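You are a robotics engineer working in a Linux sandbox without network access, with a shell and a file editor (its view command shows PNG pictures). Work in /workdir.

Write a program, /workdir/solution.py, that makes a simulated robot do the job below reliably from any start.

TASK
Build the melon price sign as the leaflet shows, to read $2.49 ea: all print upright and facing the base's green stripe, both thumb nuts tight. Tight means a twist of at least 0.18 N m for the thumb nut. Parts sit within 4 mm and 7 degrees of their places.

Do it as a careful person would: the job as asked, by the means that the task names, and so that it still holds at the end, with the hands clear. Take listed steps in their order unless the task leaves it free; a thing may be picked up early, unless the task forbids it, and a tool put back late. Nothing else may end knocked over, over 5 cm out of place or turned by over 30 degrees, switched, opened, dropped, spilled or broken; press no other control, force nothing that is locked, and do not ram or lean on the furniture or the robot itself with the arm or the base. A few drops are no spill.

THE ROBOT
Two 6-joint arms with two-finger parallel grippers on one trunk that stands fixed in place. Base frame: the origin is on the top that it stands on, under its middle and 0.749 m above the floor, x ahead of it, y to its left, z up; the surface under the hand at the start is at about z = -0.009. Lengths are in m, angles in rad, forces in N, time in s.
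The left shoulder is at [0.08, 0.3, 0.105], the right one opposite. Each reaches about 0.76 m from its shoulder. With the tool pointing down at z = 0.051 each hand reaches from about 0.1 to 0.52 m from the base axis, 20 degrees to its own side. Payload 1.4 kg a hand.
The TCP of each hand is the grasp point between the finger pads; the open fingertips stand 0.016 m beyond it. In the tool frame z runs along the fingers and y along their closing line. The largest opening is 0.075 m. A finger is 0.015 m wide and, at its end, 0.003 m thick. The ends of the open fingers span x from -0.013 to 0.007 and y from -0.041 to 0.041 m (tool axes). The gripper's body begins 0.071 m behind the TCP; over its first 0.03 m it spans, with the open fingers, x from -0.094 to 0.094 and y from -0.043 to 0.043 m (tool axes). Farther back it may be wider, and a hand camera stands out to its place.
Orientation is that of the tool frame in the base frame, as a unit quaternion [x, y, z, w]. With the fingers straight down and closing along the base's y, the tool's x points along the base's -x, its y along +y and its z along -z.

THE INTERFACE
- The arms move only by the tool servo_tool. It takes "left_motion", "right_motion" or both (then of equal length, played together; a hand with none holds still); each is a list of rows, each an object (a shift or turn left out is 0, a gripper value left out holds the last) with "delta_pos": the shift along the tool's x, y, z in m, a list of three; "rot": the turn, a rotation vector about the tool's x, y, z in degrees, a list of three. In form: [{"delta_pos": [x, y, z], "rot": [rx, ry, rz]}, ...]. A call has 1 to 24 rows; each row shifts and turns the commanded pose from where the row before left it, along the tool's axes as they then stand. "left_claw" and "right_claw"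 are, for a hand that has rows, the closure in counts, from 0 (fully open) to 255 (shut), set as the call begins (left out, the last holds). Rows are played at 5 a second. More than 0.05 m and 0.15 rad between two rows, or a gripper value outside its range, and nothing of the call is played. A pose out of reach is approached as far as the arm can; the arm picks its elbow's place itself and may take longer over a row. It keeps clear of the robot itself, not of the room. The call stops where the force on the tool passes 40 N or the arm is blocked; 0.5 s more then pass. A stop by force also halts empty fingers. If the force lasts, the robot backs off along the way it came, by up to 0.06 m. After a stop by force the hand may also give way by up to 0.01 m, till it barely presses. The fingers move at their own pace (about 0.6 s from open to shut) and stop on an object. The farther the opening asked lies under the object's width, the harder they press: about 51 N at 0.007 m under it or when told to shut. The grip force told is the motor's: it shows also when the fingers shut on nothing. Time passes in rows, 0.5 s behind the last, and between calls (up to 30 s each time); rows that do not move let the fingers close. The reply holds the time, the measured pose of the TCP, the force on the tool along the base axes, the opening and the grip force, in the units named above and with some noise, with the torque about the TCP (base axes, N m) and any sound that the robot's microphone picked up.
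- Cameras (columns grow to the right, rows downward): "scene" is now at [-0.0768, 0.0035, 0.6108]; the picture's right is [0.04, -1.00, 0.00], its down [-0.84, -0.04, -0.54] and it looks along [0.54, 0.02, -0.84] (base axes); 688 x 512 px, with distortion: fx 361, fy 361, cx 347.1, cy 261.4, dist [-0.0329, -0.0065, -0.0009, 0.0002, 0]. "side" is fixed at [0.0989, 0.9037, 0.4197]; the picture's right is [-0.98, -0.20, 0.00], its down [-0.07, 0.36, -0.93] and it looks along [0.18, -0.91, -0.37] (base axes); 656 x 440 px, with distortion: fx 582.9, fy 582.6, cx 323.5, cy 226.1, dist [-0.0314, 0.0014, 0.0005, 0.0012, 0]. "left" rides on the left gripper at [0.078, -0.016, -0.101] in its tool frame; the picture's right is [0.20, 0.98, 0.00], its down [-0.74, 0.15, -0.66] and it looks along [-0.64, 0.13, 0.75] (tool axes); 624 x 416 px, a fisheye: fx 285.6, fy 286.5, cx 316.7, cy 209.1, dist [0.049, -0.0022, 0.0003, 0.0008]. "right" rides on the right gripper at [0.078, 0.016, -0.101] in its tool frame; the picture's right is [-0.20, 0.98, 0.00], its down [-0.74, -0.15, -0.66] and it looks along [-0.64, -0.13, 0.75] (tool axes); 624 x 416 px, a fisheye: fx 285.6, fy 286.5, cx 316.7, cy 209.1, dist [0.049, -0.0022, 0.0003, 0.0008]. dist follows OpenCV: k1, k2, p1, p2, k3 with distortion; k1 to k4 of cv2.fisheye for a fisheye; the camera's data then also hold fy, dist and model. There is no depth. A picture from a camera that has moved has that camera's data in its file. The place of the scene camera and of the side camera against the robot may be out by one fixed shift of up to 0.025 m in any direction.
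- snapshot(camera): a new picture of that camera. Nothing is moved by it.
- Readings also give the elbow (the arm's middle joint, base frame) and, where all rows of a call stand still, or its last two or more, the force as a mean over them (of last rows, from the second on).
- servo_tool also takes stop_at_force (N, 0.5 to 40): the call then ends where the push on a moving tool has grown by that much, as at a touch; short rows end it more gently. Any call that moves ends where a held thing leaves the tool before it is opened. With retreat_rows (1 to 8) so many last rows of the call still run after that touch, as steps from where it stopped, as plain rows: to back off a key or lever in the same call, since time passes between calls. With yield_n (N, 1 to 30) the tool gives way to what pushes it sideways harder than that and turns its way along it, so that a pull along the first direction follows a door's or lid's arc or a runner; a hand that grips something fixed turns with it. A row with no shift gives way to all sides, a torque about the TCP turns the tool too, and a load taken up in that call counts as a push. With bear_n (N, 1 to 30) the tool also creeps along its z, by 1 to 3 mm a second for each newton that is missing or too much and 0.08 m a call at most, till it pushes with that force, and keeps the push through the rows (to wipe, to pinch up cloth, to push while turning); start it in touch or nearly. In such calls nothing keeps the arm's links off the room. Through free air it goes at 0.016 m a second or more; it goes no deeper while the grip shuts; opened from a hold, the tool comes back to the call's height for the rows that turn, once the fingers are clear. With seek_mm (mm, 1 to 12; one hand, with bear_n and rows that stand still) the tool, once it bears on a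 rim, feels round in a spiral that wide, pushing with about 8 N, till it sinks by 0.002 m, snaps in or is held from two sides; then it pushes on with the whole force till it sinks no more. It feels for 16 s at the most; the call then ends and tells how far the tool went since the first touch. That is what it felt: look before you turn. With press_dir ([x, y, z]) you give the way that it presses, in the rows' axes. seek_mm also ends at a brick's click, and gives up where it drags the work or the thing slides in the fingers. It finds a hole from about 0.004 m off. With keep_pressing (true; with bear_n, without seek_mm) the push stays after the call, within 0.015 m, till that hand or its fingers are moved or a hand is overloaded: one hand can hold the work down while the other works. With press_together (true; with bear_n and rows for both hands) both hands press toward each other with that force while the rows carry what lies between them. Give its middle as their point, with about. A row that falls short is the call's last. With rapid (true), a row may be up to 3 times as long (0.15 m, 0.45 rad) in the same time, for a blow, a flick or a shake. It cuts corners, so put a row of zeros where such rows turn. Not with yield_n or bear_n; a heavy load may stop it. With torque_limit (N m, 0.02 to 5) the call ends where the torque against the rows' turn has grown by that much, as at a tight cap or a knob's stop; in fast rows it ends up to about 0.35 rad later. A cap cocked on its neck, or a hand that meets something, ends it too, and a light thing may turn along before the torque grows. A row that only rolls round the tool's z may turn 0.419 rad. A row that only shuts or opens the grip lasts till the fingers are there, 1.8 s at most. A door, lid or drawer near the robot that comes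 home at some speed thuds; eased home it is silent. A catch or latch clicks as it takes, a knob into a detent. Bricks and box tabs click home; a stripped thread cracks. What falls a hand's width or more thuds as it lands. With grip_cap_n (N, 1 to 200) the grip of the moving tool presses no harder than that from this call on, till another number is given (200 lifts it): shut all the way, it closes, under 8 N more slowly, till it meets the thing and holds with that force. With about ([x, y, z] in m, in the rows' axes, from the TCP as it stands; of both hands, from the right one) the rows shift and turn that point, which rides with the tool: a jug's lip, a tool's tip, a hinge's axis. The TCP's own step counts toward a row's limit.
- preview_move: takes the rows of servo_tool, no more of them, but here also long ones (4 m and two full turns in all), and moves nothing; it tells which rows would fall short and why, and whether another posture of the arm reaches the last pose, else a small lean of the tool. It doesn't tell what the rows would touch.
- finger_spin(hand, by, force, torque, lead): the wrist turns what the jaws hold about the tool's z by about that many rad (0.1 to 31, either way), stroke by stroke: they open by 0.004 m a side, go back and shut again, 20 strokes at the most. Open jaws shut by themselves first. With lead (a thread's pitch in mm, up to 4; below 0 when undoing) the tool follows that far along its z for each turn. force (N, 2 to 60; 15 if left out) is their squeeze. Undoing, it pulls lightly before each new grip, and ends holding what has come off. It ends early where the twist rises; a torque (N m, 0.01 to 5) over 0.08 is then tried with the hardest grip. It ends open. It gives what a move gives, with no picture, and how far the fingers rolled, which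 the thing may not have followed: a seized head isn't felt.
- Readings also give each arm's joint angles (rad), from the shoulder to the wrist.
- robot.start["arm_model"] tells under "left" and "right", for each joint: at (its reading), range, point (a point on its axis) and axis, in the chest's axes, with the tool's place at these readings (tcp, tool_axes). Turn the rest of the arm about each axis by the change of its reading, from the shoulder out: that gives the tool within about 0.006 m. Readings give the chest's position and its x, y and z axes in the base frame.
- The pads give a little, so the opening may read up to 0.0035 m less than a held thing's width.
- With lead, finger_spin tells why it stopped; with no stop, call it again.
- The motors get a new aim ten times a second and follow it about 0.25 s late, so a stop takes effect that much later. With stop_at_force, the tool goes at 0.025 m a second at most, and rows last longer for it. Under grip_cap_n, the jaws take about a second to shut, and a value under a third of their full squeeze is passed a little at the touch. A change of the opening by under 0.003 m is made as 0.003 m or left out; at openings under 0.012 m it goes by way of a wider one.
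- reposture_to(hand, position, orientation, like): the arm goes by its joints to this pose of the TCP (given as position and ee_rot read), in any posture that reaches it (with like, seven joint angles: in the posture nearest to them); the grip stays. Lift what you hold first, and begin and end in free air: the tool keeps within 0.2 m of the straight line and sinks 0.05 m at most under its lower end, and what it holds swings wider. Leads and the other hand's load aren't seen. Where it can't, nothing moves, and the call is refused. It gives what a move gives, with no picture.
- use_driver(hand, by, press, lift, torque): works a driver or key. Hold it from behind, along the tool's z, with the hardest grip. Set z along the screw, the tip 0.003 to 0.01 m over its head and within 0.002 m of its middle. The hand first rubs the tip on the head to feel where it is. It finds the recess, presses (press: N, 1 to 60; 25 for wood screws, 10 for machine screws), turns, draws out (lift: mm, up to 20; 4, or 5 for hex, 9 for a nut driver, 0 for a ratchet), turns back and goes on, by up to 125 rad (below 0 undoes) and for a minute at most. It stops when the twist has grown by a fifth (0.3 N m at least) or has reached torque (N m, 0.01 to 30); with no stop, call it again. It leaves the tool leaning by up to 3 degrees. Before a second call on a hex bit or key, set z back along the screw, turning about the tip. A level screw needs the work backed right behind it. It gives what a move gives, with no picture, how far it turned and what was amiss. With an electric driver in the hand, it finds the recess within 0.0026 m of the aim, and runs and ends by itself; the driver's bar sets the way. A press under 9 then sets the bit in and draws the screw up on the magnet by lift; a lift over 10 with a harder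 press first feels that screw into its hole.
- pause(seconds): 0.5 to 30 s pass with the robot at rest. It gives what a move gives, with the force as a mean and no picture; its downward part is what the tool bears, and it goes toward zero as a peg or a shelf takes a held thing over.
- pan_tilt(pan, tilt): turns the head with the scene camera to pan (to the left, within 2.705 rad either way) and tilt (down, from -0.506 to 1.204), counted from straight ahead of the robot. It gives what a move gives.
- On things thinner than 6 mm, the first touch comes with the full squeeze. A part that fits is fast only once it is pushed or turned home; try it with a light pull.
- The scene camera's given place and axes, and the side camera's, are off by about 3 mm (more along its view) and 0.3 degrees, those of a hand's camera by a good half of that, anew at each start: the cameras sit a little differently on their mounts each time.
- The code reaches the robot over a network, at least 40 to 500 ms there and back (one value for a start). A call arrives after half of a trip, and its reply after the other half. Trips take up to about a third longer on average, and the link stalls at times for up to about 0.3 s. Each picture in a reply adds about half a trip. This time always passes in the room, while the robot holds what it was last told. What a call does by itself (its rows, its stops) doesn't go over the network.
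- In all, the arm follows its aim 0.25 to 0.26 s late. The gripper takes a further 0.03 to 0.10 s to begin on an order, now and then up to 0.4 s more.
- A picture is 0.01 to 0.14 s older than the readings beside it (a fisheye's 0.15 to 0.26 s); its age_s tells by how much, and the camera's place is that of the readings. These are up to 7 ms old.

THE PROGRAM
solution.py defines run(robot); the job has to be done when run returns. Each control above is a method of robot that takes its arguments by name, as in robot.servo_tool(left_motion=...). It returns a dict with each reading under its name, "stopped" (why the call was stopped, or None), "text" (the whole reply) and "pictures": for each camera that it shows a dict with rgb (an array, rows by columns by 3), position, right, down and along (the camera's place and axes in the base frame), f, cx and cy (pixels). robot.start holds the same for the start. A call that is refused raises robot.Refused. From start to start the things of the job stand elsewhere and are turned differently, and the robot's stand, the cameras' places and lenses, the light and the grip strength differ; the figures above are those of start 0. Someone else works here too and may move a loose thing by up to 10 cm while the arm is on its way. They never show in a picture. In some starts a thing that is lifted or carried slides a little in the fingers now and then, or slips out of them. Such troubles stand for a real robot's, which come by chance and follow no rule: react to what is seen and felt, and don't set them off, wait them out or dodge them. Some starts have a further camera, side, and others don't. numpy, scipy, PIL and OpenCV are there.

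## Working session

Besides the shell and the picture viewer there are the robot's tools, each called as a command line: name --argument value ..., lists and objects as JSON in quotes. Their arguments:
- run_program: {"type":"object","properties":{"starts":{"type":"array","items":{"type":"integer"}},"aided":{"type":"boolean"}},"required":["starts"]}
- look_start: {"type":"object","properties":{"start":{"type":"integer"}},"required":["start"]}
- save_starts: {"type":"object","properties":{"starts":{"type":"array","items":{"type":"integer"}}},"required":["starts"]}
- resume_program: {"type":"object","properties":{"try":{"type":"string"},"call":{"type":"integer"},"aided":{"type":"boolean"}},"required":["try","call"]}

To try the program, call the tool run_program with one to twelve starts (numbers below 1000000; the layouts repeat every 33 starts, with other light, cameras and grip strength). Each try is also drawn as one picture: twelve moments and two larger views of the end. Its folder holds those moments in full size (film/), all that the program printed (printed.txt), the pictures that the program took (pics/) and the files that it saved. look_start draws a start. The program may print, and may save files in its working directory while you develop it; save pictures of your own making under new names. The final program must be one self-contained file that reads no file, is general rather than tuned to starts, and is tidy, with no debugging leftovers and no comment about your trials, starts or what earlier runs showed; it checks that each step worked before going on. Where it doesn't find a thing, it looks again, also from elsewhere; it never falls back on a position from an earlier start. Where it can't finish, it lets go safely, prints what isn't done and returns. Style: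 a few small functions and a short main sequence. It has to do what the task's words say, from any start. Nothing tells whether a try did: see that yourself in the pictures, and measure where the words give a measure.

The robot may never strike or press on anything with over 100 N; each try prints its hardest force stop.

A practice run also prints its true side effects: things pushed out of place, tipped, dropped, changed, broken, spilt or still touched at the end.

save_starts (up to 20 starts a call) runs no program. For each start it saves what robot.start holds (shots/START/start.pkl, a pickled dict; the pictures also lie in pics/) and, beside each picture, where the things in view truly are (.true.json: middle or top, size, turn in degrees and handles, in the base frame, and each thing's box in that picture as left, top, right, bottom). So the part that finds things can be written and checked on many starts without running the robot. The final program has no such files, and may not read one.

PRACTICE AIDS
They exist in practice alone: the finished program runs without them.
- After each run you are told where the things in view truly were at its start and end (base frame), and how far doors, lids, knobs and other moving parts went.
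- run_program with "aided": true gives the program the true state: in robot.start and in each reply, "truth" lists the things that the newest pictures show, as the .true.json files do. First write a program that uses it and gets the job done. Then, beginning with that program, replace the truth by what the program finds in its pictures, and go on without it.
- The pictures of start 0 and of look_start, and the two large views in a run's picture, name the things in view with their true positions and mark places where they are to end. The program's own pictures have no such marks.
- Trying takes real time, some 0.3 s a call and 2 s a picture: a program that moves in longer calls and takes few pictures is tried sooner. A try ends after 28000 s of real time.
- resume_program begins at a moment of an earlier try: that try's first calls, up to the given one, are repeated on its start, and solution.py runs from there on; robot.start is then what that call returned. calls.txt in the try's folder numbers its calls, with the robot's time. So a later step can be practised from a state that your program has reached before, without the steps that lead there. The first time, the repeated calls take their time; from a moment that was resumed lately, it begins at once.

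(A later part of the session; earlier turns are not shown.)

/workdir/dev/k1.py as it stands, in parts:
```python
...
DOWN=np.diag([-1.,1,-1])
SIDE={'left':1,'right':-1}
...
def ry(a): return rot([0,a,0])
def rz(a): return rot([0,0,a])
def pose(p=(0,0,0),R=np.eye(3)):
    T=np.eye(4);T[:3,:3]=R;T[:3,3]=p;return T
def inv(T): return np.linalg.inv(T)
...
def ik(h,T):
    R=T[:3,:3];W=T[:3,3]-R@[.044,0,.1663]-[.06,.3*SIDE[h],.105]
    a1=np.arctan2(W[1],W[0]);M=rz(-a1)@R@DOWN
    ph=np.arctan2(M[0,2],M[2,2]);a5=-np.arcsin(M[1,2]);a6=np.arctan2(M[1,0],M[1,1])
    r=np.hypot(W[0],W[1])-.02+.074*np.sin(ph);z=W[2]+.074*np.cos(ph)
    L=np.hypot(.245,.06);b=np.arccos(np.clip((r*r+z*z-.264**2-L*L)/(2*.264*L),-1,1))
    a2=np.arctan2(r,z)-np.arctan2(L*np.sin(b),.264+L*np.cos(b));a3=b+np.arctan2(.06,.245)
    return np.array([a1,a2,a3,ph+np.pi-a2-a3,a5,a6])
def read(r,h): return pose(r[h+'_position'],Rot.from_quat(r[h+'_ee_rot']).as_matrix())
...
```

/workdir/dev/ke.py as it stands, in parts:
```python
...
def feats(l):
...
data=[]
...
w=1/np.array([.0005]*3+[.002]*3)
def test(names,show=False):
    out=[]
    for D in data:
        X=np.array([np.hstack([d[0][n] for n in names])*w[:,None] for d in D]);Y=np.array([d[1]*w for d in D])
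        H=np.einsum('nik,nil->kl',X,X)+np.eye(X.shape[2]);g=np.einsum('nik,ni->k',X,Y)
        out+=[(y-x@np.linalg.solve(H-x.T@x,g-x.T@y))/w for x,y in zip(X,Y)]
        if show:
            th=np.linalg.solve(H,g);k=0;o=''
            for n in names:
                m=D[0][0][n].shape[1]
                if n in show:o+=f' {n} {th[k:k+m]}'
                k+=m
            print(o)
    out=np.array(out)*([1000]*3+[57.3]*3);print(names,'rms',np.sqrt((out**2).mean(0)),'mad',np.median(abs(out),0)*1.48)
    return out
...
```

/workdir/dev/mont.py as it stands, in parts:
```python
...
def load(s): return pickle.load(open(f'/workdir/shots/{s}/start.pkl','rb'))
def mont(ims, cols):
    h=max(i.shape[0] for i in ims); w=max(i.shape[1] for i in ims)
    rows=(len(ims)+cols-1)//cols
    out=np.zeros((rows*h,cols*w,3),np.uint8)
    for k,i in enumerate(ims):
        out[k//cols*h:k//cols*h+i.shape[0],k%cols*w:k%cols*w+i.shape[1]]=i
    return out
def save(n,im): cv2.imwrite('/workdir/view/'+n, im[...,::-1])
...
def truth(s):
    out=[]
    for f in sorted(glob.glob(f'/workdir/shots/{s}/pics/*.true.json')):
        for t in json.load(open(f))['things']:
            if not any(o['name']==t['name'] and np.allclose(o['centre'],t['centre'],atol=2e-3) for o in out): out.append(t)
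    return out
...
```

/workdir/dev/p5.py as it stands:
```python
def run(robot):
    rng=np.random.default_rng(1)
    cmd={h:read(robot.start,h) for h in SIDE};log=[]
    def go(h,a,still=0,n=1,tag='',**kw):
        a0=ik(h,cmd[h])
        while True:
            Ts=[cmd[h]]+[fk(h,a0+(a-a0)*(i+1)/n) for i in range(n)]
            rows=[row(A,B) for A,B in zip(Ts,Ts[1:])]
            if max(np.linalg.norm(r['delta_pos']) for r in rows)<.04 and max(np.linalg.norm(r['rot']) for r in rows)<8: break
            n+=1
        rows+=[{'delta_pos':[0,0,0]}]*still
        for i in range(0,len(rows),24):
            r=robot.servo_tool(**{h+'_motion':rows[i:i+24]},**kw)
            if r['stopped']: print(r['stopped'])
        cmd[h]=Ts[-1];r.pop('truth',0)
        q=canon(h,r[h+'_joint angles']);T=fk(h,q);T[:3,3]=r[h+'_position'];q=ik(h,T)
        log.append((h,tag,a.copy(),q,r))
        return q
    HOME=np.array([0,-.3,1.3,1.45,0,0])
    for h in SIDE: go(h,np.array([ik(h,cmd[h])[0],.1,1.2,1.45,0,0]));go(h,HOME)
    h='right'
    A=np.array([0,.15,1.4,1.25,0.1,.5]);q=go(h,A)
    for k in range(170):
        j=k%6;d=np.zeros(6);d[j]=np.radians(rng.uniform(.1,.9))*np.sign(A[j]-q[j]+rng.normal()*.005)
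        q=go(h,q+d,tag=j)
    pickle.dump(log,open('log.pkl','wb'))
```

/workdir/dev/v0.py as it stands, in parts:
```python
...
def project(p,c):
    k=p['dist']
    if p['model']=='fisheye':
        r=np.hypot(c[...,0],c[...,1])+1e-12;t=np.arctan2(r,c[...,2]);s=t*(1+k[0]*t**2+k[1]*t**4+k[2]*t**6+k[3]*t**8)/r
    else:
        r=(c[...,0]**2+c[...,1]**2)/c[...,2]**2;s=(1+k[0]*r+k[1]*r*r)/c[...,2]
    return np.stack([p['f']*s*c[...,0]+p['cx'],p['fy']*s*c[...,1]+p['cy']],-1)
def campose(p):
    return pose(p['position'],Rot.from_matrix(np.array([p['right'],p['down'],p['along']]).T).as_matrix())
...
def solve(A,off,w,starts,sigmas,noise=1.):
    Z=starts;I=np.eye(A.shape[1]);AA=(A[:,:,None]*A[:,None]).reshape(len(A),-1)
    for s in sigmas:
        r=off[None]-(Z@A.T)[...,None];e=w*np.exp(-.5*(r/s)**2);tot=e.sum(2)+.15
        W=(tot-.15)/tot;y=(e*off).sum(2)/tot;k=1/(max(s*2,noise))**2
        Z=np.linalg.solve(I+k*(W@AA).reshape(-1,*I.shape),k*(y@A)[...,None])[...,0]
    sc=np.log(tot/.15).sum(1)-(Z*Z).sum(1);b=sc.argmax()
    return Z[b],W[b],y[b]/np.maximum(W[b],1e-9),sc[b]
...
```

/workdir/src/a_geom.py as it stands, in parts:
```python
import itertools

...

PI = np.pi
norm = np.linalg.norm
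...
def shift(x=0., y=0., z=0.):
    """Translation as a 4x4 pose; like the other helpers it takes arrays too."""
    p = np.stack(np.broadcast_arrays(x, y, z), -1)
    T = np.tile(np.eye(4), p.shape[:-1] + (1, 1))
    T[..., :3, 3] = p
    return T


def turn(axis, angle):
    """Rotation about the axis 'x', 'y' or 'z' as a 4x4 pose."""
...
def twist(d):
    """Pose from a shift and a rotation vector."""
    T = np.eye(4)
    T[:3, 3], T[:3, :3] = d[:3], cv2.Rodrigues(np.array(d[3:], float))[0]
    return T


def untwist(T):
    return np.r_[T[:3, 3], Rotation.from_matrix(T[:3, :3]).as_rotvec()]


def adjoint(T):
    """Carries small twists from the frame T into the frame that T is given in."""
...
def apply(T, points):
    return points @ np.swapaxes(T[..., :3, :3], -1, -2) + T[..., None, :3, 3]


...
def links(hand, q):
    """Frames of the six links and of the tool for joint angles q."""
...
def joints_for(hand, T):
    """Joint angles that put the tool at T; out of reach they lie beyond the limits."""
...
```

```bash
cd /workdir; python3 - <<'E'
s=open('dev/p5.py').read()
s=s[:s.index("    h='right'")]+'''
    pics=[]
    def shot(tag):
        r=robot.pause(seconds=.5);r.pop('truth',0)
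        pics.append((tag,r,{h:robot.snapshot(camera=h)['pictures'][h] for h in SIDE}))
    # right hand shows its flat side to the left camera
    TR=pose([.36,-.04,.2],rz(0)@ry(-.7)@DOWN)
    go('right',ik('right',TR),right_claw=255)
    for x,y,z,yaw,t in((.30,.06,.23,-1.57,1.9),(.32,.04,.2,-1.57,2.0),(.25,.1,.3,-1.5,2.0)):
        TL=pose([x,y,z],rz(yaw)@ry(-t)@DOWN);print(ik('left',TL));go('left',ik('left',TL));shot('side')
    go('left',HOME)
    TR=pose([.33,-.06,.2],rz(1.57)@ry(-.5)@DOWN);go('right',ik('right',TR))
    TL=pose([.33,.06,.25],rz(-1.57)@ry(-2.0)@DOWN);go('left',ik('left',TL));shot('front')
    go('right',ik('right',TR),right_claw=150);shot('front')
    go('left',HOME,left_claw=150)
    # how near may the hands come?
    TR=pose([.33,-.02,.25],rz(1.57)@ry(-1.2)@DOWN);go('right',ik('right',TR),right_claw=238)
    for y in(.12,.08,.06,.04,.03,.02,.015):
        TL=pose([.33,y,.25],rz(-1.57)@ry(-1.2)@DOWN);go('left',ik('left',TL));r=log[-1][4];print(y,r['left_position'],r['right_position'])
    shot('near')
    pickle.dump(pics,open('log.pkl','wb'))
'''
open('dev/p6.py','w').write(s)
E
cat dev/k1.py dev/p6.py > solution.py; cd dev; python3 -c "
from k1 import *
for x,y,z,yaw,t in((.30,.06,.23,-1.57,1.9),(.32,.04,.2,-1.57,2.0),(.25,.1,.3,-1.5,2.0),(.33,.1,.25,-1.57,1.2)): print(ik('left',pose([x,y,z],rz(yaw)@ry(-t)@DOWN)))
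print(ik('right',pose([.36,-.04,.2],rz(0)@ry(-.7)@DOWN)),ik('right',pose([.33,-.06,.2],rz(1.57)@ry(-.5)@DOWN)))
"
```

```text
[-0.2778  0.1428  2.6244 -2.0894 -1.1428  0.8464]
[-0.335   0.4461  2.5366 -2.3586 -1.0323  0.8729]
[-0.1719 -0.285   2.748  -1.9796 -1.0815  1.0342]
[-0.2221 -0.1044  1.7238  1.0052 -1.1408 -1.0118]
[ 0.8541  0.1628  1.4293  1.0442 -0.5072 -0.7205] [0.6349 0.1951 1.3205 1.3124 0.396  0.8716]
```

```bash
cd /workdir; sed -i 's/for x,y,z,yaw,t in((.30,.06,.23,-1.57,1.9),(.32,.04,.2,-1.57,2.0),(.25,.1,.3,-1.5,2.0)):/for x,y,z,yaw,t in((.35,.12,.27,-1.57,1.0),(.35,.05,.26,-1.57,1.1),(.35,.05,.24,-1.57,.6)):/; s/TL=pose(\[.33,.06,.25\],rz(-1.57)@ry(-2.0)@DOWN)/TL=pose([.33,.04,.22],rz(-1.57)@ry(-.9)@DOWN)/' dev/p6.py; cat dev/k1.py dev/p6.py > solution.py
```

```text
(no output)
```

run_program --starts '[20]' --aided true

```text
start 20: the program ran to its end; ended at 44 s after 39 calls; force stops 0; side effects: none; picture: runs/010_start20/film.png
truly, at the start (base frame, m): sign base middle [0.293, -0.047, 0.005], turned -104.0 degrees; nine tile middle [0.196, 0.352, 0.033], turned -77.0 degrees; dollar tile middle [0.208, 0.299, 0.033], turned -77.0 degrees; two tile middle [0.232, 0.194, 0.033], turned -77.0 degrees; each tile middle [0.276, 0.315, 0.065], turned -77.0 degrees; four tile middle [0.288, 0.262, 0.065], turned -77.0 degrees; grooved post middle [0.445, 0.318, 0.081], turned -88.0 degrees; grooved post middle [0.447, 0.258, 0.081], turned -88.0 degrees; origin strip middle [0.449, -0.247, 0.002], turned 104.0 degrees; name panel middle [0.259, -0.404, 0.021], turned -108.0 degrees; cross bar middle [0.364, -0.41, -0.001], turned -95.0 degrees; melon topper middle [0.451, 0.106, 0.03], turned -88.0 degrees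; star topper middle [0.449, 0.188, 0.042], turned -88.0 degrees; thumb nut middle [0.158, 0.043, 0.001], turned -63.0 degrees; thumb nut middle [0.149, -0.102, 0.001], turned -176.0 degrees; three tile middle [0.3, 0.209, 0.065], turned -77.0 degrees
truly, at the end (base frame, m): sign base middle [0.293, -0.047, 0.005], turned -104.0 degrees; nine tile middle [0.196, 0.352, 0.033], turned -77.0 degrees; dollar tile middle [0.208, 0.299, 0.033], turned -77.0 degrees; two tile middle [0.232, 0.194, 0.033], turned -77.0 degrees; each tile middle [0.276, 0.315, 0.065], turned -77.0 degrees; four tile middle [0.288, 0.262, 0.065], turned -77.0 degrees; grooved post middle [0.445, 0.318, 0.081], turned -88.0 degrees; grooved post middle [0.447, 0.258, 0.081], turned -88.0 degrees; origin strip middle [0.449, -0.247, 0.002], turned 104.0 degrees; name panel middle [0.259, -0.404, 0.021], turned -108.0 degrees; cross bar middle [0.364, -0.41, -0.001], turned -95.0 degrees; melon topper middle [0.451, 0.106, 0.03], turned -88.0 degrees; star topper middle [0.449, 0.188, 0.042], turned -88.0 degrees; thumb nut middle [0.158, 0.043, 0.001], turned -63.0 degrees; thumb nut middle [0.149, -0.102, 0.001], turned -176.0 degrees; three tile middle [0.3, 0.209, 0.065], turned -77.0 degrees
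[-0.2167  0.0805  1.3277  1.4092 -0.9643 -1.1825]
[-0.3976  0.0217  1.5304  0.9382 -0.9639 -0.8228]
[-0.5859  0.2944  1.0492  1.436  -0.4895 -0.8928]
0.12 [0.3326, 0.1182, 0.2463] [0.3314, -0.019, 0.2489]
0.08 [0.333, 0.0786, 0.2508] [0.3314, -0.0189, 0.2489]
0.06 [0.3338, 0.0588, 0.2568] [0.3314, -0.0189, 0.2489]
0.04 [0.3314, 0.0416, 0.2607] [0.3314, -0.0189, 0.2489]
0.03 [0.332, 0.0315, 0.2591] [0.3314, -0.019, 0.2489]
0.02 [0.3314, 0.0219, 0.2598] [0.3314, -0.0189, 0.2489]
0.015 [0.3313, 0.0165, 0.2609] [0.3314, -0.0189, 0.2489]
```

```bash
cd /workdir/dev; python3 -c "
from mont import *
P=pickle.load(open('../runs/010_start20/log.pkl','rb'))
g=lambda im:(255*(im[::-1,::-1]/255.)**.55).astype(np.uint8)
save('g.png',mont([g(p[2]['left']['rgb']) for p in P],3))
"
```

```text
(no output)
```

View /workdir/view/g.png

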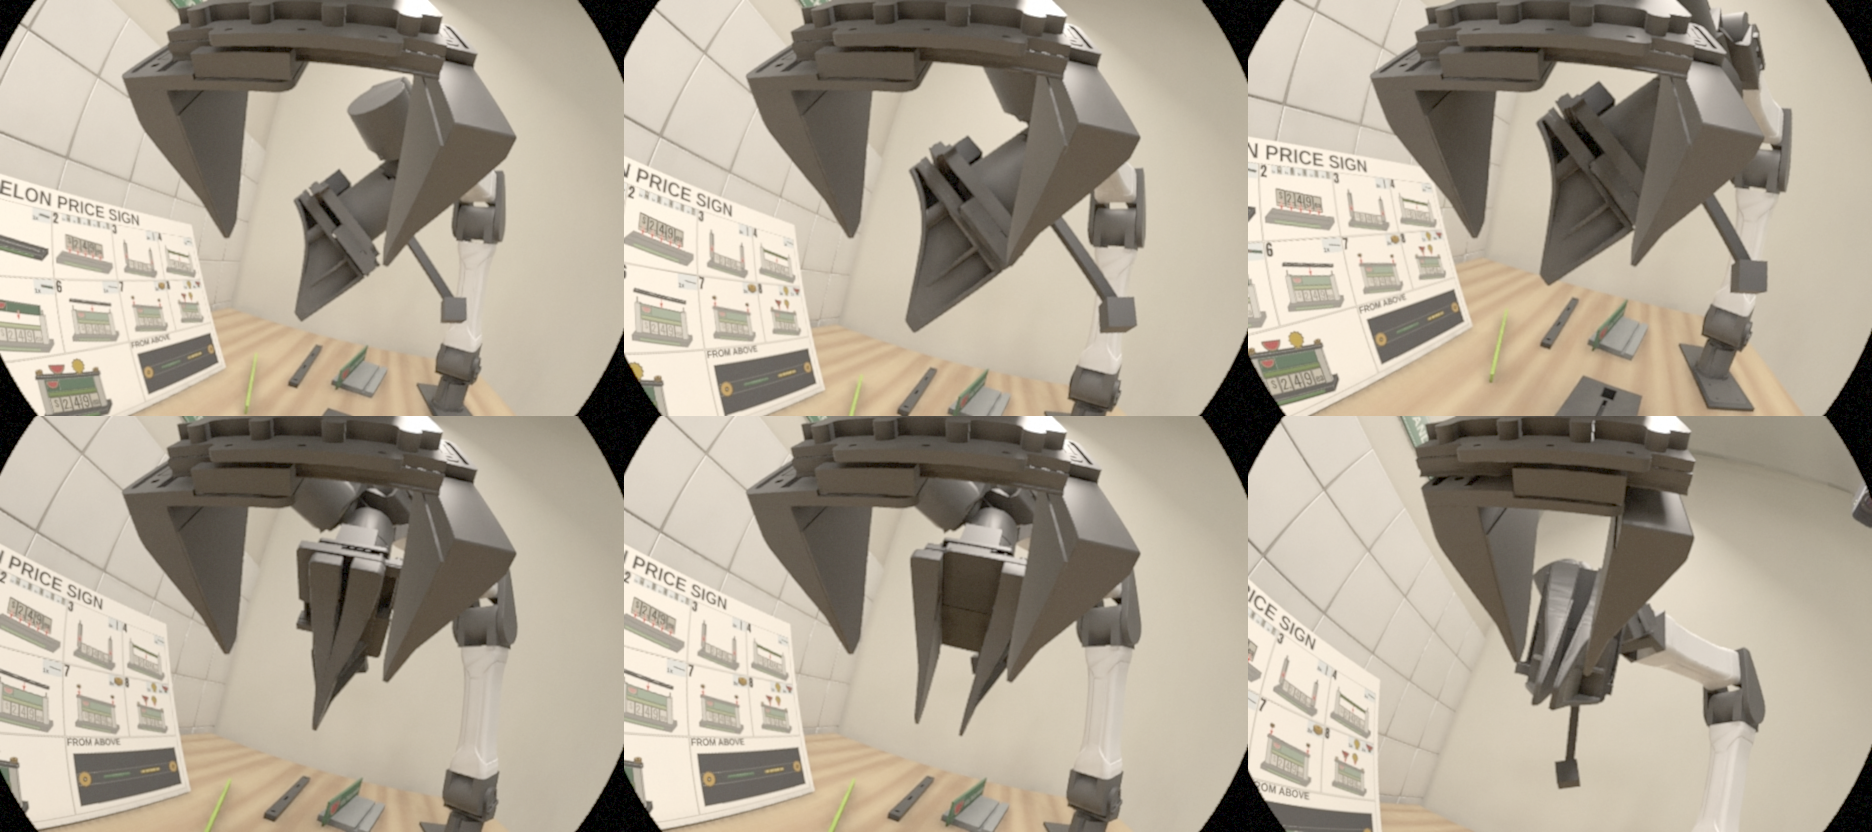

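```bash
cd /workdir/dev; cat > o.py <<'E'
from ke import *
P=pickle.load(open('../runs/010_start20/log.pkl','rb'))
names=['off','cam','base','sag']
TH={}
for h,D in zip(SIDE,data[4:6]):
    X=np.array([np.hstack([d[0][n] for n in names])*w[:,None] for d in D]);Y=np.array([d[1]*w for d in D])
    TH[h]=np.linalg.solve(np.einsum('nik,nil->kl',X,X)+np.eye(X.shape[2]),np.einsum('nik,ni->k',X,Y))
def true(h,r):
    F,T,*_=feats(dict(h=h,r=r,cmd=np.zeros(6),prev=np.zeros(6)));return T,T@twist(np.hstack([F[n] for n in names])@TH[h])
ims=[]
for k in(1,2,4):
    _,r,p=P[k];p=p['left'];n,t=true('left',r);C=t@inv(n)@campose(p);R=true('right',r)[1]
    a,z=np.meshgrid(np.arange(-130,110,.4)*1e-3,np.arange(-220,40,.4)*1e-3)
    X=np.stack([a,0*a+(-.004 if R[1,1]<0 else .004),z] if k<3 else [0*a,a,z],-1);u=project(p,apply(inv(C)@R,X)).astype(np.float32)
    im=(255*(cv2.remap(p['rgb'],u[...,0],u[...,1],cv2.INTER_CUBIC)/255.)**.5).astype(np.uint8)
    for x in range(-120,110,20): im[:,int((x+130)/.4)][::3]=(255,0,0);cv2.putText(im,str(x),(int((x+130)/.4),12),0,.4,(0,0,255))
    for x in range(-200,40,20): im[int((x+220)/.4)][::3]=(255,0,0);cv2.putText(im,str(x),(0,int((x+220)/.4)),0,.4,(0,0,255))
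    ims.append(im)
save('g.png',mont(ims,3))
E
python3 o.py
```

```text
(no output)
```

View /workdir/view/g.png

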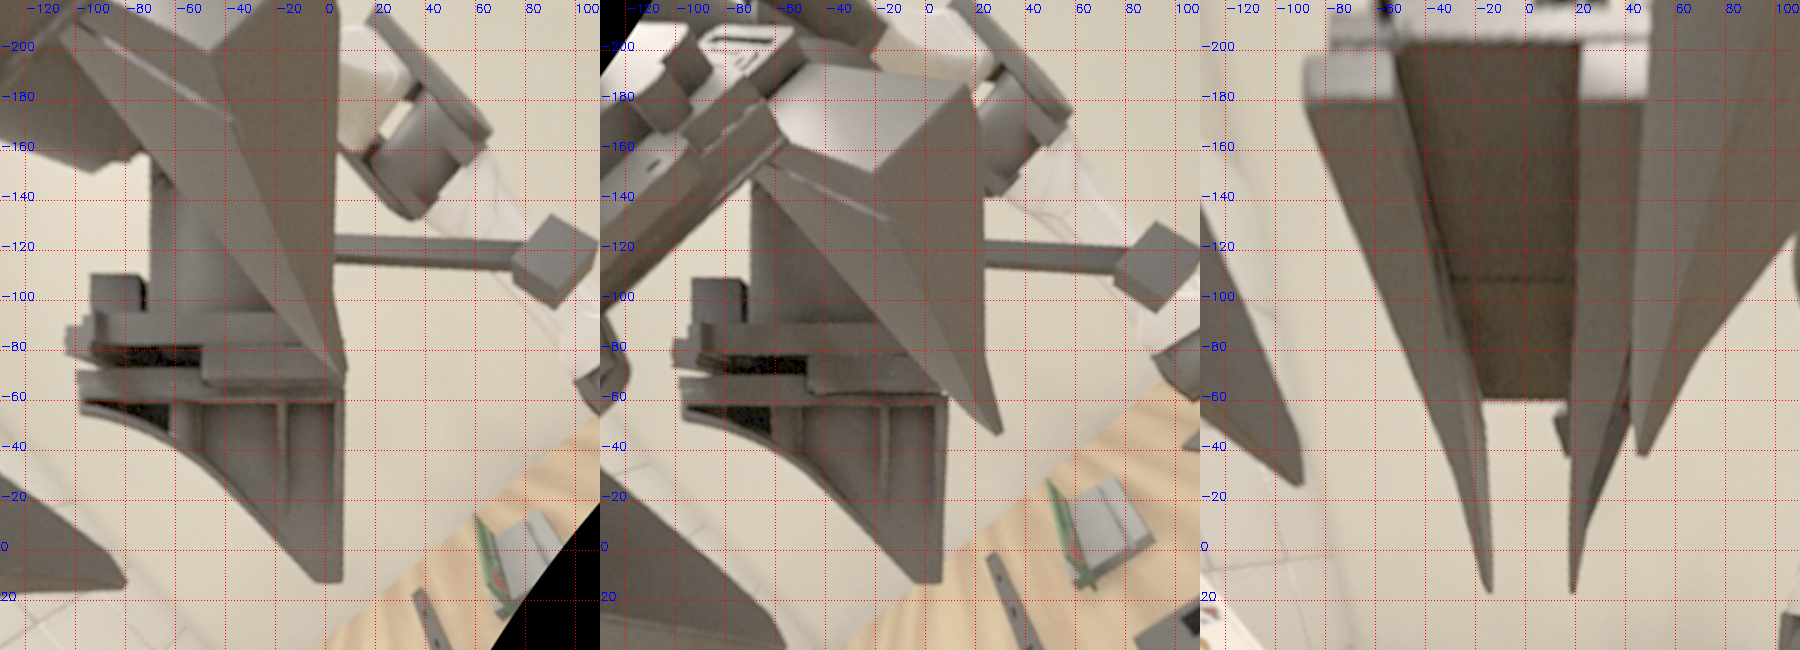

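```bash
cd /workdir; cat > src/b_shapes.py <<'E'


def beads(a, b, radius, count):
    """A row of balls (x, y, z, radius), given in mm."""
    return np.c_[np.linspace(a, b, count), np.full(count, radius)] * MM


def finger_balls():
    rows = []
    for depth, count in ((1.7, 2), (7, 2), (13, 3), (21, 3), (31, 3), (43, 3), (57, 3)):
        r = 1.5 + .145 * depth
        rows.append(beads((7 - r, r, 16 - depth), (1.4 * r - 4 - depth, r, 16 - depth), r, count))
    return np.vstack(rows + [beads((-6, 14, -57), (-82, 14, -61), 15, 4)])


FINGER = finger_balls()
LIMBS = [(0, beads((0, 0, -40), (15, 0, 40), 52, 3)),
         (1, beads((0, 0, 50), (0, 0, 264), 42, 5)),
         (2, beads((30, 0, 45), (190, 0, 60), 42, 4)),
         (3, np.vstack([beads((0, 0, 0), (62, 0, -74), 42, 3), beads((0, 0, -74), (0, 0, -74), 38, 1)])),
         (6, beads((-44, 0, -115), (-44, 0, -140), 36, 2)),
         (6, np.vstack([beads((-12, y, -85), (-80, y, -88), 22, 3) for y in (-26, 26)])),
         (6, beads((10, 0, -115), (55, 0, -112), 16, 3))]


def arm_balls(hand, opening):
    """The arm as convex groups of balls: a list of (link, balls)."""
    finger = FINGER + [0, opening / 2, 0, 0]
    camera = np.array([[85, -17 * SIDE[hand], -109, 20]]) * MM
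    return LIMBS + [(6, camera), (6, finger), (6, finger * [1, -1, 1, 1])]


# ---------------------------------------------------------------- shapes (mm)
# A part's origin is the middle of its foot; x runs along it, z up, the print faces -y.

SHARP, HOLE, ROUND = range(3)
UP = np.array([0, 0, 1.])
EDGE_NUMBERS = itertools.count()


def line(a, b, face, other_face, kind=SHARP, number=None):
    """Samples of an edge: point, step to the next, the two face normals, kind, edge number."""
    a, b = np.array(a, float) * MM, np.array(b, float) * MM
    n = max(1, round(norm(b - a) / .0015))
    rest = np.r_[(b - a) / n, face, other_face, kind, next(EDGE_NUMBERS) if number is None else number]
    return np.c_[a + (np.arange(n)[:, None] + .5) / n * (b - a), np.tile(rest, (n, 1))]


def rect(w, d, x=0, y=0):
    return [(x + i * w / 2, y + j * d / 2) for i, j in ((-1, -1), (1, -1), (1, 1), (-1, 1))]


def arc(r, x=0, y=0, angles=range(0, 360, 20)):
    return [(x + r * np.cos(t), y + r * np.sin(t)) for t in np.radians(angles)]


def prism(outline, low, high, kind=SHARP, foot=True):
    """Edges of an upright prism with an anticlockwise outline."""
    corners = np.array(outline, float)
    sides = np.roll(corners, -1, 0) - corners
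    normals = np.c_[sides[:, 1], -sides[:, 0], 0 * sides[:, 0]] / norm(sides, axis=1)[:, None]
    edges = []
    for i, (a, b) in enumerate(zip(corners, corners + sides)):
        edges += [line([*a, high], [*b, high], normals[i], UP),
                  line([*a, low], [*a, high], normals[i], normals[i - 1], kind)]
        edges += [line([*a, low], [*b, low], normals[i], -UP)] * foot
    return np.vstack(edges)


def hole(outline, z):
    return np.vstack([line([*a, z], [*b, z], UP, UP, HOLE) for a, b in zip(outline, outline[1:] + outline[:1])])


def cutout(outline):
    """Edges of a standing 4 mm sheet."""
    edges = prism(outline, -2, 2, ROUND)
    edges[:, :12] = apply(turn('x', PI / 2), edges[:, :12].reshape(-1, 3)).reshape(-1, 12)
    return edges


def box(w, d, low, high, x=0, y=0):
    return np.array([x, y, (low + high) / 2, w / 2, d / 2, (high - low) / 2]) * MM


class Shape:
    """Edges to look for, and boxes (middle, half size) that hide and obstruct."""

    def __init__(self, edges, boxes):
        self.edges, self.boxes = np.vstack(edges), np.array(boxes)
        self.size = np.ptp(self.edges[:, :3], axis=0)
        cells = np.unique(np.round(self.edges[:, :3] / .012), axis=0, return_index=True)[1]
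        self.points = self.edges[cells, :3]


def block(w, d, h, holes=()):
    return Shape([prism(rect(w, d), 0, h)] + [hole(outline, h) for outline in holes], [box(w, d, 0, h)])


def post_shape():
    grooved = [(-12, -9), (12, -9), (12, -2.8), (5, -2.8), (5, 2.8), (12, 2.8), (12, 9), (-12, 9)]
    lower = prism(rect(24, 18), 0, 76.5)
    return Shape([lower[lower[:, 2] < .0764], prism(grooved, 76.5, 143, foot=False),
                  prism(arc(2.5, STUD, 0, range(0, 360, 36)), 143, 166, ROUND, foot=False)],
                 [box(24, 18, 0, 76.5), box(17, 18, 0, 143, -3.5), box(5, 5, 143, 166, STUD)]
                 + [box(24, 6.2, 0, 143, 0, y) for y in (-5.9, 5.9)])


def star_outline():
    rays = [arc(24 if angle % 30 else 28, 0, 39.5, [angle])[0] for angle in range(-60, 241, 15)]
    return [(-12, 0), (12, 0)] + rays


STUD = -2.5
BASE = block(274, 90, 24, [rect(38.6, 6.7, 41 * i) for i in range(-2, 3)] + [rect(25.2, 19.5, x) for x in (-116, 116)])
TILE = block(37, 5, 68)
POST = post_shape()
STRIP = block(220.5, 4, 17.6)
PANEL = block(220.5, 4, 47)
BAR = block(268, 20, 12, [outline for s in (-1, 1) for outline in (arc(4.4, 119 * s), rect(25.2, 5.2, 45 * s))])
NUT = Shape([prism(arc(12.7), 5, 15, ROUND), hole(arc(3.6, 0, 0, range(0, 360, 30)), 15)], [box(24, 24, 0, 15)])
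MELON = Shape([cutout([(-12, 0), (12, 0)] + arc(32, 0, 44, np.r_[-68:1:17, 180:249:17]))],
              [box(64, 4, 18, 44), box(24, 4, 0, 18)])
STAR = Shape([cutout(star_outline())], [box(54, 4, 15, 67), box(24, 4, 0, 15)])
TILE_HOLDER = Shape([prism(rect(220, 110), 0, 17.7), prism(rect(220, 41, 0, 34.5), 17.7, 50, foot=False)],
                    [box(220, 110, 0, 17.7), box(220, 41, 0, 50, 0, 34.5)])
POST_HOLDER = block(280, 60, 24)
PANEL_HOLDER = block(170, 90, 14)
LEAFLET = block(420, 4, 280)
E
sed -i 's/^PI = np.pi$/PI, MM = np.pi, .001/' src/a_geom.py
cat > src/c_belief.py <<'E'


# ---------------------------------------------------------------- what is where

class Setback(Exception):
    """A step did not work out and may be tried again."""


class Belief:
    """One Gaussian over all uncertain numbers: arm calibration, lenses, poses of things."""

    def __init__(self):
        self.mean, self.cov = np.zeros(0), np.zeros((0, 0))

    def add(self, sigma):
        at = np.arange(len(sigma)) + len(self.mean)
        self.mean, self.cov = np.pad(self.mean, (0, len(at))), np.pad(self.cov, (0, len(at)))
        self.blur(at, np.diag(sigma))
        return at

    def blur(self, at, noise, keep=1.):
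        """Lets the numbers fade to the share keep and adds the columns of noise as new doubt."""
        scale = np.ones(len(self.mean))
        scale[at] = keep
        self.mean, self.cov = self.mean * scale, self.cov * np.outer(scale, scale)
        self.cov[np.ix_(at, at)] += noise @ noise.T


def doubt(shifts, turns, frame=np.eye(4)):
    """Pose noise in mm and degrees along the axes of a frame."""
    return adjoint(frame) * np.r_[np.multiply(shifts, [MM] * 3), np.multiply(turns, [PI / 180] * 3)]


class Frame:
    """An uncertain pose that rides on its parent."""

    def __init__(self, belief, parent, local, noise):
        self.belief, self.at = belief, belief.add([0] * 6)
        self.attach(parent, local, noise)

    def attach(self, parent, local, noise):
        self.parent, self.rest = parent, local
        self.belief.blur(self.at, noise, keep=0)

    def loosen(self, noise):
        self.belief.blur(self.at, noise)

    def local(self):
        return self.rest @ twist(self.belief.mean[self.at])

    def pose(self):
        return self.parent.pose() @ self.local() if self.parent else self.local()

    def sway(self):
        """The twist of this frame in the room per unit of each uncertain number."""
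        J = self.parent.sway() if self.parent else np.zeros((6, len(self.belief.mean)))
        J[:, self.at] = adjoint(self.pose())
        return J


class Thing(Frame):
    def __init__(self, cell, name, shape, parent, local, noise):
        super().__init__(cell.belief, parent, local, noise)
        self.name, self.shape = name, shape
        cell.things[name] = self

    def root(self):
        """The thing on the table or in a hand that carries this one."""
        return self.parent.root() if isinstance(self.parent, Thing) else self

    def middle(self):
        return (self.pose() @ [0, 0, self.shape.size[2] / 2, 1])[:3]

    def solids(self):
        """Its boxes as (pose, half size)."""
        boxes = self.shape.boxes
        return list(zip(self.pose() @ shift(*boxes[:, :3].T), boxes[:, 3:]))


AXES = [2, 1, 1, 1, 0, 2]
MASSES = np.array([[0, 0, 0, 0], [0, 0, .13, 1.24], [.12, 0, .055, .85], [.05, 0, -.055, .46],
                   [0, 0, 0, .35], [-.005, 0, -.04, .5]])
OFFSET = np.array([.005, .008, .009, .035, .03, .04])
WOBBLE = np.array([.0015, .0007, .0008, .0015, .0018, .002])
PLAY = np.array([.0027, .0002, 0, .0015, .0025, .0005])
SAG = np.array([0, .0007, .001, .008, .006, 0])
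FRICTION = np.radians([.2, .5, .38, .3, .27, .28])
STILL = {'delta_pos': [0, 0, 0]}


class Arm:
    """One arm: its readings, its commanded pose, and the errors between readings and truth."""

    def __init__(self, cell, hand):
        self.cell, self.hand, belief, start = cell, hand, cell.belief, cell.robot.start
        self.foot = shift(.06, .3 * SIDE[hand])
        self.stand = Frame(belief, None, self.foot @ turn('y', -.015), doubt([7, 3, 1.5], [.2, .4, .2]))
        self.at = belief.add(np.r_[OFFSET, WOBBLE, PLAY / 2, SAG / 2])
        belief.mean[self.at[12:]] = np.r_[PLAY, SAG]
        self.q, self.lash, self.bias = np.zeros((3, 6))
        self.read(start)
        self.aim = links(hand, self.q)[-1]
        self.camera = Frame(belief, self, inv(self.aim) @ camera_pose(start['pictures'][hand]),
                            doubt([1.3, 1.3, 2], .2))
        self.lens = belief.add([.003, .8, .8])

    def read(self, reply):
        a, s = reply[self.hand + '_joint angles'], SIDE[self.hand]
        frames = links(self.hand, np.array([-s * a[0], a[1], a[3], a[4], s * (a[5] - PI / 2), s * a[6]]))
        frames[-1][:3, 3] = reply[self.hand + '_position']
        step = joints_for(self.hand, frames[-1]) - self.q
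        self.q = self.q + step
        self.opening = reply[self.hand + '_grip_width']
        self.torque = np.array(reply[self.hand + '_wrist_torque'])
        self.lash = np.clip(self.lash - step / .003, -1, 1)
        centres = np.array([apply(T, m[:3])[0] for T, m in zip(frames, MASSES)])
        load = np.array([np.cross(MASSES[j:, 3] @ (centres[j:] - frames[j][:3, 3]), -9.8 * UP)
                         @ frames[j][:3, AXES[j]] for j in range(6)])
        self.bend = np.hstack([np.eye(6), np.eye(6), np.diag(np.clip(40 * load + self.lash, -1, 1)), np.diag(load)])
        fresh = min(1, norm(step) / .5 + .15 * (norm(step) > .002))
        self.cell.belief.blur(self.at[6:12], np.diag(WOBBLE * fresh ** .5), keep=(1 - fresh) ** .5)

    def miss(self):
        return self.bend @ self.cell.belief.mean[self.at]

    def frames(self, q):
        """True link frames at the readings q."""
        root = self.stand.pose() @ inv(self.foot)
        return [root @ T for T in links(self.hand, q + self.miss())]

    def joints(self, T):
        """Readings at which the tool truly is at T."""
        return joints_for(self.hand, self.foot @ inv(self.stand.pose()) @ T) - self.miss()

    def pose(self):
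        return self.frames(self.q)[-1]

    def jacobian(self):
        return np.stack([adjoint(T)[:, 3 + k] for T, k in zip(self.frames(self.q), AXES)], 1)

    def sway(self):
        J = self.stand.sway()
        J[:, self.at] = self.jacobian() @ self.bend
        return J

    def balls(self, q, opening):
        """Groups of (centres in the room, radii)."""
        frames = self.frames(q)
        return [(apply(frames[link], balls[:, :3]), balls[:, 3]) for link, balls in arm_balls(self.hand, opening)]

    def other(self):
        return next(arm for arm in self.cell.arms if arm is not self)

    def held(self):
        return next((thing for thing in self.cell.things.values() if thing.parent is self), None)

    def play(self, rows, **options):
        """Runs rows; returns why they were stopped, if they were."""
        for i in range(0, len(rows), 24):
            reply = self.cell.robot.servo_tool(**{self.hand + '_motion': rows[i:i + 24]}, **options)
            self.cell.read(reply)
            if reply['stopped']:
                self.aim = links(self.hand, self.q)[-1]
                return reply['stopped']

    def drive(self, path, pace=1., **options):
        """Commands straight joint moves through the points of a path."""
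        rows = []
        for goal in path:
            begin = joints_for(self.hand, self.aim)
            probe = links(self.hand, np.linspace(begin, goal, 9))[-1]
            steps = np.array([untwist(step) for step in inv(probe[:-1]) @ probe[1:]])
            count = 8 * max(norm(steps[:, :3], axis=1).max() / .04, norm(steps[:, 3:], axis=1).max() / .14) / pace
            for T in links(self.hand, np.linspace(begin, goal, int(count) + 2)[1:])[-1]:
                step, self.aim = untwist(inv(self.aim) @ T), T
                rows.append({'delta_pos': step[:3].tolist(), 'rot': np.degrees(step[3:]).tolist()})
            rows += [STILL] * int(count * pace > 1)
        stopped = self.play(rows, **options)
        if stopped:
            raise Setback(stopped)

    def grip(self, opening, wait=2):
        self.play([STILL] * wait, **{self.hand + '_claw': int(np.clip(round(255 * (1 - opening / .075)), 0, 255))})


class Cell:
    """The robot and all that is known of the table in front of it."""

    def __init__(self, robot):
        self.robot, self.belief, self.things = robot, Belief(), {}
        self.random = np.random.default_rng(0)
        self.table = Frame(self.belief, None, shift(z=-.006), doubt([0, 0, 4], 0))
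        self.arms = [Arm(self, hand) for hand in SIDE]

    def read(self, reply):
        for arm in self.arms:
            arm.read(reply)

    def family(self, thing):
        return [other for other in self.things.values() if other.root() is thing.root()]
E
cat > src/d_vision.py <<'E'


# ---------------------------------------------------------------- measuring with edges

def camera_pose(picture):
    T = shift(*picture['position'])
    T[:3, :3] = Rotation.from_matrix(np.transpose([picture[k] for k in ('right', 'down', 'along')])).as_matrix()
    return T


def hidden(eye, points, solids):
    """Which points have a box between them and the eye."""
    found = np.zeros(len(points), bool)
    for T, half in solids:
        origin, rays = (eye - T[:3, 3]) @ T[:3, :3], (points - eye) @ T[:3, :3] + 1e-12
        a, b = (-half + 2e-4 - origin) / rays, (half - 2e-4 - origin) / rays
        leave = np.maximum(a, b).min(1)
        found |= (np.minimum(a, b).max(1) < leave) & (0 < leave) & (leave < 1)
    return found


class View:
    """What a hand's camera is expected to show from where it is now."""

    def __init__(self, arm):
        self.arm, self.cell = arm, arm.cell
        self.data = arm.cell.robot.start['pictures'][arm.hand]
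        self.limit = self.sight_limit()

    def project(self, points):
        """Pixels of points given in the camera's frame."""
        zoom, dx, dy = self.cell.belief.mean[self.arm.lens]
        r = np.hypot(points[..., 0], points[..., 1]) + 1e-12
        angle = np.arctan2(r, points[..., 2])
        scale = self.data['f'] * (1 + zoom) * angle * np.polyval([*self.data['dist'][::-1], 1], angle ** 2) / r
        return points[..., :2] * scale[..., None] + [self.data['cx'] + dx, self.data['cy'] + dy]

    def sight_limit(self):
        """For each pixel, how far the camera sees before the robot is in the way."""
        limit = np.zeros(self.data['rgb'].shape[:2], np.float32)
        cv2.circle(limit, (round(self.data['cx']), round(self.data['cy'])), round(1.14 * self.data['f']), 9, -1)
        limit[[0, -1]] = limit[:, [0, -1]] = 0
        to_camera, hulls = inv(self.arm.camera.pose()), []
        for arm in self.cell.arms:
            for centres, radii in arm.balls(arm.q, arm.opening):
                points = apply(to_camera, (centres[:, None] + radii[:, None, None] * SPHERE).reshape(-1, 3))
                points = points[points[:, 2] > np.maximum(.3 * norm(points, axis=1), .035)]
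                if len(points) > 2:
                    hulls.append((norm(points, axis=1).min(), cv2.convexHull(self.project(points).astype(np.int32))))
        for distance, hull in sorted(hulls, key=lambda item: -item[0]):
            cover = cv2.fillConvexPoly(np.full_like(limit, 9), hull, float(distance))
            np.minimum(limit, cover, out=limit)
        return cv2.erode(limit, np.ones((7, 7), np.uint8))

    def pixels(self, points):
        """Pixels of points of the room, and whether the robot leaves them in sight."""
        local = apply(inv(self.arm.camera.pose()), points)
        pixels = self.project(local)
        index = np.clip(pixels, 0, np.array(self.limit.shape[::-1]) - 1).astype(int)
        return pixels, self.limit[index[..., 1], index[..., 0]] > norm(local, axis=-1)

    def edges(self, things, spacing=4):
        """Visible edge samples: pixel, normal, kind, edge number, owner, pixel shift per uncertain number."""
        camera, camera_sway, found = self.arm.camera.pose(), self.arm.camera.sway(), []
        to_camera, eye = inv(camera), camera[:3, 3]
        for owner, thing in enumerate(things):
            T, edges = thing.pose(), thing.shape.edges
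            points = apply(T, edges[:, :3])
            facing = (edges[:, 6:12].reshape(-1, 2, 3) @ ((eye - points) @ T[:3, :3])[..., None])[..., 0] > 0
            pixels, keep = self.pixels(points)
            keep &= facing.any(1) & ~(facing.all(1) & (edges[:, 12] == ROUND))
            along = self.project(apply(to_camera @ T, edges[:, :3] + edges[:, 3:6])) - pixels
            length = norm(along, axis=1) + 1e-9
            keep &= np.diff(np.floor(np.cumsum(np.minimum(length / spacing, 1) * keep)), prepend=0) > 0
            points, pixels, normals = points[keep], pixels[keep], (along[:, ::-1] * [-1, 1] / length[:, None])[keep]
            nudged = self.project(apply(to_camera, points[:, None] + 1e-5 * np.eye(3))) - pixels[:, None]
            slope = (nudged @ normals[..., None])[..., 0] / 1e-5
            H = np.c_[slope, np.cross(points, slope)] @ (thing.sway() - camera_sway)
            H[:, self.arm.lens] = np.c_[((pixels - [self.data['cx'], self.data['cy']]) * normals).sum(1), normals]
            found.append(np.c_[points, pixels, normals, edges[keep, 12:], np.full(len(H), owner), H])
        found = np.vstack(found)
        solids = [solid for thing in self.cell.things.values() for solid in thing.solids()] if len(found) else []
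        found = found[~hidden(eye, found[:, :3], solids)]
        return found[:, 3:5], found[:, 5:7], *found[:, 7:10].T.astype(int), found[:, 10:]


SPHERE = np.array([p / norm(p) for p in itertools.product((-1, 0, 1), repeat=3) if any(p)])


def best_fit(A, offsets, weights, starts, widths):
    """Soft matching of predicted edges to candidate offsets from many starts; returns the best."""
    for width in widths:
        pull = weights * np.exp(-.5 * ((offsets - (starts @ A.T)[..., None]) / width) ** 2)
        total = pull.sum(2) + .15
        trust, target = 1 - .15 / total, (pull * offsets).sum(2) / total
        stiffness = max(2 * width, 1) ** 2 * np.eye(A.shape[1]) + (A.T * trust[:, None]) @ A
        starts = np.linalg.solve(stiffness, (target @ A)[..., None])[..., 0]
    best = np.argmax(np.log(total).sum(1) - (starts ** 2).sum(1))
    return starts[best], trust[best], target[best] / (trust[best] + 1e-9)


class Photo(View):
    """A new picture of a hand's camera."""

    def __init__(self, arm):
        arm.cell.read(arm.cell.robot.pause(seconds=.5))
        super().__init__(arm)
        self.rgb = arm.cell.robot.snapshot(camera=arm.hand)['pictures'][arm.hand]['rgb']
        self.light = cv2.GaussianBlur(255 * (self.rgb.astype(np.float32) / 255) ** 2.2, (0, 0), .6)
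        self.expected, self.found = collections.Counter(), collections.Counter()

    def contrasts(self, pixels, normals, kinds, reach):
        """Offsets and weights of the strongest steps in colour along each normal."""
        steps = np.arange(-reach - 1.5, reach + 1.6, .5)
        lines = pixels[:, None] + steps[:, None] * normals[:, None]
        side = normals[:, None, ::-1] * [1, -1]
        colour = np.mean([cv2.remap(self.light, (lines + k * side).astype(np.float32), None, cv2.INTER_LINEAR,
                                    borderMode=cv2.BORDER_REPLICATE) for k in range(-2, 3)], 0)
        change = colour[:, 2:] - colour[:, :-2]
        size = np.sqrt((change ** 2).mean(2)) * ((kinds[:, None] != HOLE) | (change.sum(2) > 0))
        a, b, c = size[:, :-2], size[:, 1:-1], size[:, 2:]
        strength = ((b > a) & (b >= c)) * b / np.sqrt(colour[:, 2:-2].mean(2) + 20)
        offsets = steps[2:-2] + np.clip(.25 * (a - c) / np.minimum(a - 2 * b + c, -1e-6), -1, 1)
        best = np.arange(len(pixels))[:, None], np.argsort(-strength, 1)[:, :6 if reach > 5 else 2]
        return offsets[best], strength[best] ** 3 / (strength[best] ** 3 + .027)

    def match(self, things, least=.45):
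        """Fits the edges of things to the picture; the belief keeps the fit if enough of them are there."""
        belief = self.cell.belief
        pixels, normals, kinds, numbers, owners, H = self.edges(things)
        if len(H) < 10:
            return 0
        prior, root = belief.mean, np.linalg.cholesky(belief.cov + 1e-13 * np.eye(len(belief.cov)))
        widest = min(36, 3 * np.percentile(norm(H @ root, axis=1), 90) + 1)
        z = np.zeros(len(prior))
        for stage, reach in enumerate([r for r in (widest, widest / 4, widest / 10) if r > 2.5] + [2]):
            if stage:
                belief.mean = prior + root @ z
                pixels, normals, kinds, numbers, owners, H = self.edges(things)
                belief.mean = prior
                if len(H) < 10:
                    return 0
            A = H @ root
            offsets, weights = self.contrasts(pixels, normals, kinds, reach)
            offsets += (A @ z)[:, None]
            some = slice(None, None, 1 + len(A) // 250 * (reach > 4))
            power, modes = (part[..., -24:] for part in np.linalg.eigh(A.T @ A / len(A)))
            scatter = self.cell.random.normal(size=(80 if reach > 10 else 25 if reach > 4 else 1, 24))
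            scatter[0] = 0
            starts = z @ modes + scatter / np.sqrt(1 + bool(stage) * np.abs(power) * (4 / reach) ** 2)
            widths = np.geomspace(max(reach / 4.5, .8), max(reach / 24, .7), 8 if reach > 4 else 4)
            fit, trust, target = best_fit(A[some] @ modes, offsets[some], weights[some], starts, widths)
            z = modes @ fit
        for owner, thing in enumerate(things):
            self.expected[thing], self.found[thing] = np.sum(owners == owner), np.sum(trust[owners == owner] > .5)
        share = np.mean(trust > .5)
        if share > least:
            weight = trust / (.2 + .06 * np.bincount(numbers, trust)[numbers])
            spread = inv(np.eye(len(z)) + A.T * weight @ A)
            belief.mean, belief.cov = prior + root @ spread @ (A.T * weight @ target), root @ spread @ root.T
        return share

    def share(self, thing):
        return self.found[thing] / max(self.expected[thing], 10)


def look(arm):
    """Takes a picture and corrects the belief with all known things that it shows."""
    photo = Photo(arm)
    families = [arm.cell.family(thing) for thing in arm.cell.things.values() if thing.root() is thing]
    for family in sorted(families, key=lambda things: -len(photo.edges(things)[0])):
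        photo.match(family)
    return photo
E
sed -i 's/^import itertools/import collections\nimport itertools/' src/a_geom.py
cd dev; python3 -c "
from mont import *
import numpy as np
for s in range(40):
    st=load(s);p=st['pictures']['scene'];l=[t for t in truth(s) if t['name']=='leaflet']
    print(s,np.round(p['position'],2),np.round(st['left_position'],2),np.round(st['right_position'],2),l[0]['centre'] if l else '',l[0]['yaw'] if l else '')
" | awk 'NR%3==1 || /[0-9]$/'; python3 -c "
from mont import *
save('g.png',mont([load(s)['pictures']['side']['rgb'] for s in (1,5,13,15,19,31)],3))"
```

```text
0 [-0.08  0.    0.61] [0.4  0.3  0.12] [ 0.39 -0.3   0.12]  
3 [-0.03  0.37  0.9 ] [0.4  0.29 0.13] [ 0.4  -0.3   0.13]  
6 [-0.58  1.11  1.05] [0.4  0.3  0.11] [ 0.4  -0.3   0.12]  
9 [0.09 0.36 1.  ] [0.4  0.29 0.11] [ 0.4  -0.3   0.12]  
12 [ 0.65 -0.55  0.97] [0.4  0.3  0.11] [ 0.4  -0.29  0.12] [0.625, -0.283, 0.127] -100.0
15 [0.37 1.4  1.02] [0.4  0.3  0.11] [ 0.4  -0.29  0.12]  
16 [-0.32  0.45  0.76] [0.4  0.29 0.12] [ 0.39 -0.3   0.12] [0.605, -0.284, 0.127] -92.0
18 [-0.06  0.52  0.8 ] [0.4  0.3  0.11] [ 0.4  -0.3   0.12] [0.642, -0.262, 0.128] -92.0
21 [-0.19  0.39  0.89] [0.4  0.3  0.11] [ 0.4  -0.3   0.12]  
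24 [0.61 0.85 0.74] [0.19 0.63 0.12] [ 0.4  -0.3   0.12]  
27 [-0.02  0.38  0.93] [0.4  0.3  0.11] [ 0.4  -0.3   0.12]  
30 [-0.17 -0.61  0.91] [0.4  0.29 0.11] [ 0.4  -0.29  0.12]  
32 [-0.33 -0.73  0.8 ] [0.4  0.29 0.12] [ 0.4  -0.3   0.12] [0.559, -0.086, 0.129] -89.0
33 [-0.27 -0.54  0.82] [0.4  0.3  0.12] [ 0.39 -0.3   0.12]  
36 [-0.27  0.28  0.83] [0.4  0.29 0.13] [ 0.4  -0.3   0.13]  
39 [-0.05  0.82  1.04] [0.4  0.29 0.11] [ 0.4  -0.3   0.12]  
```

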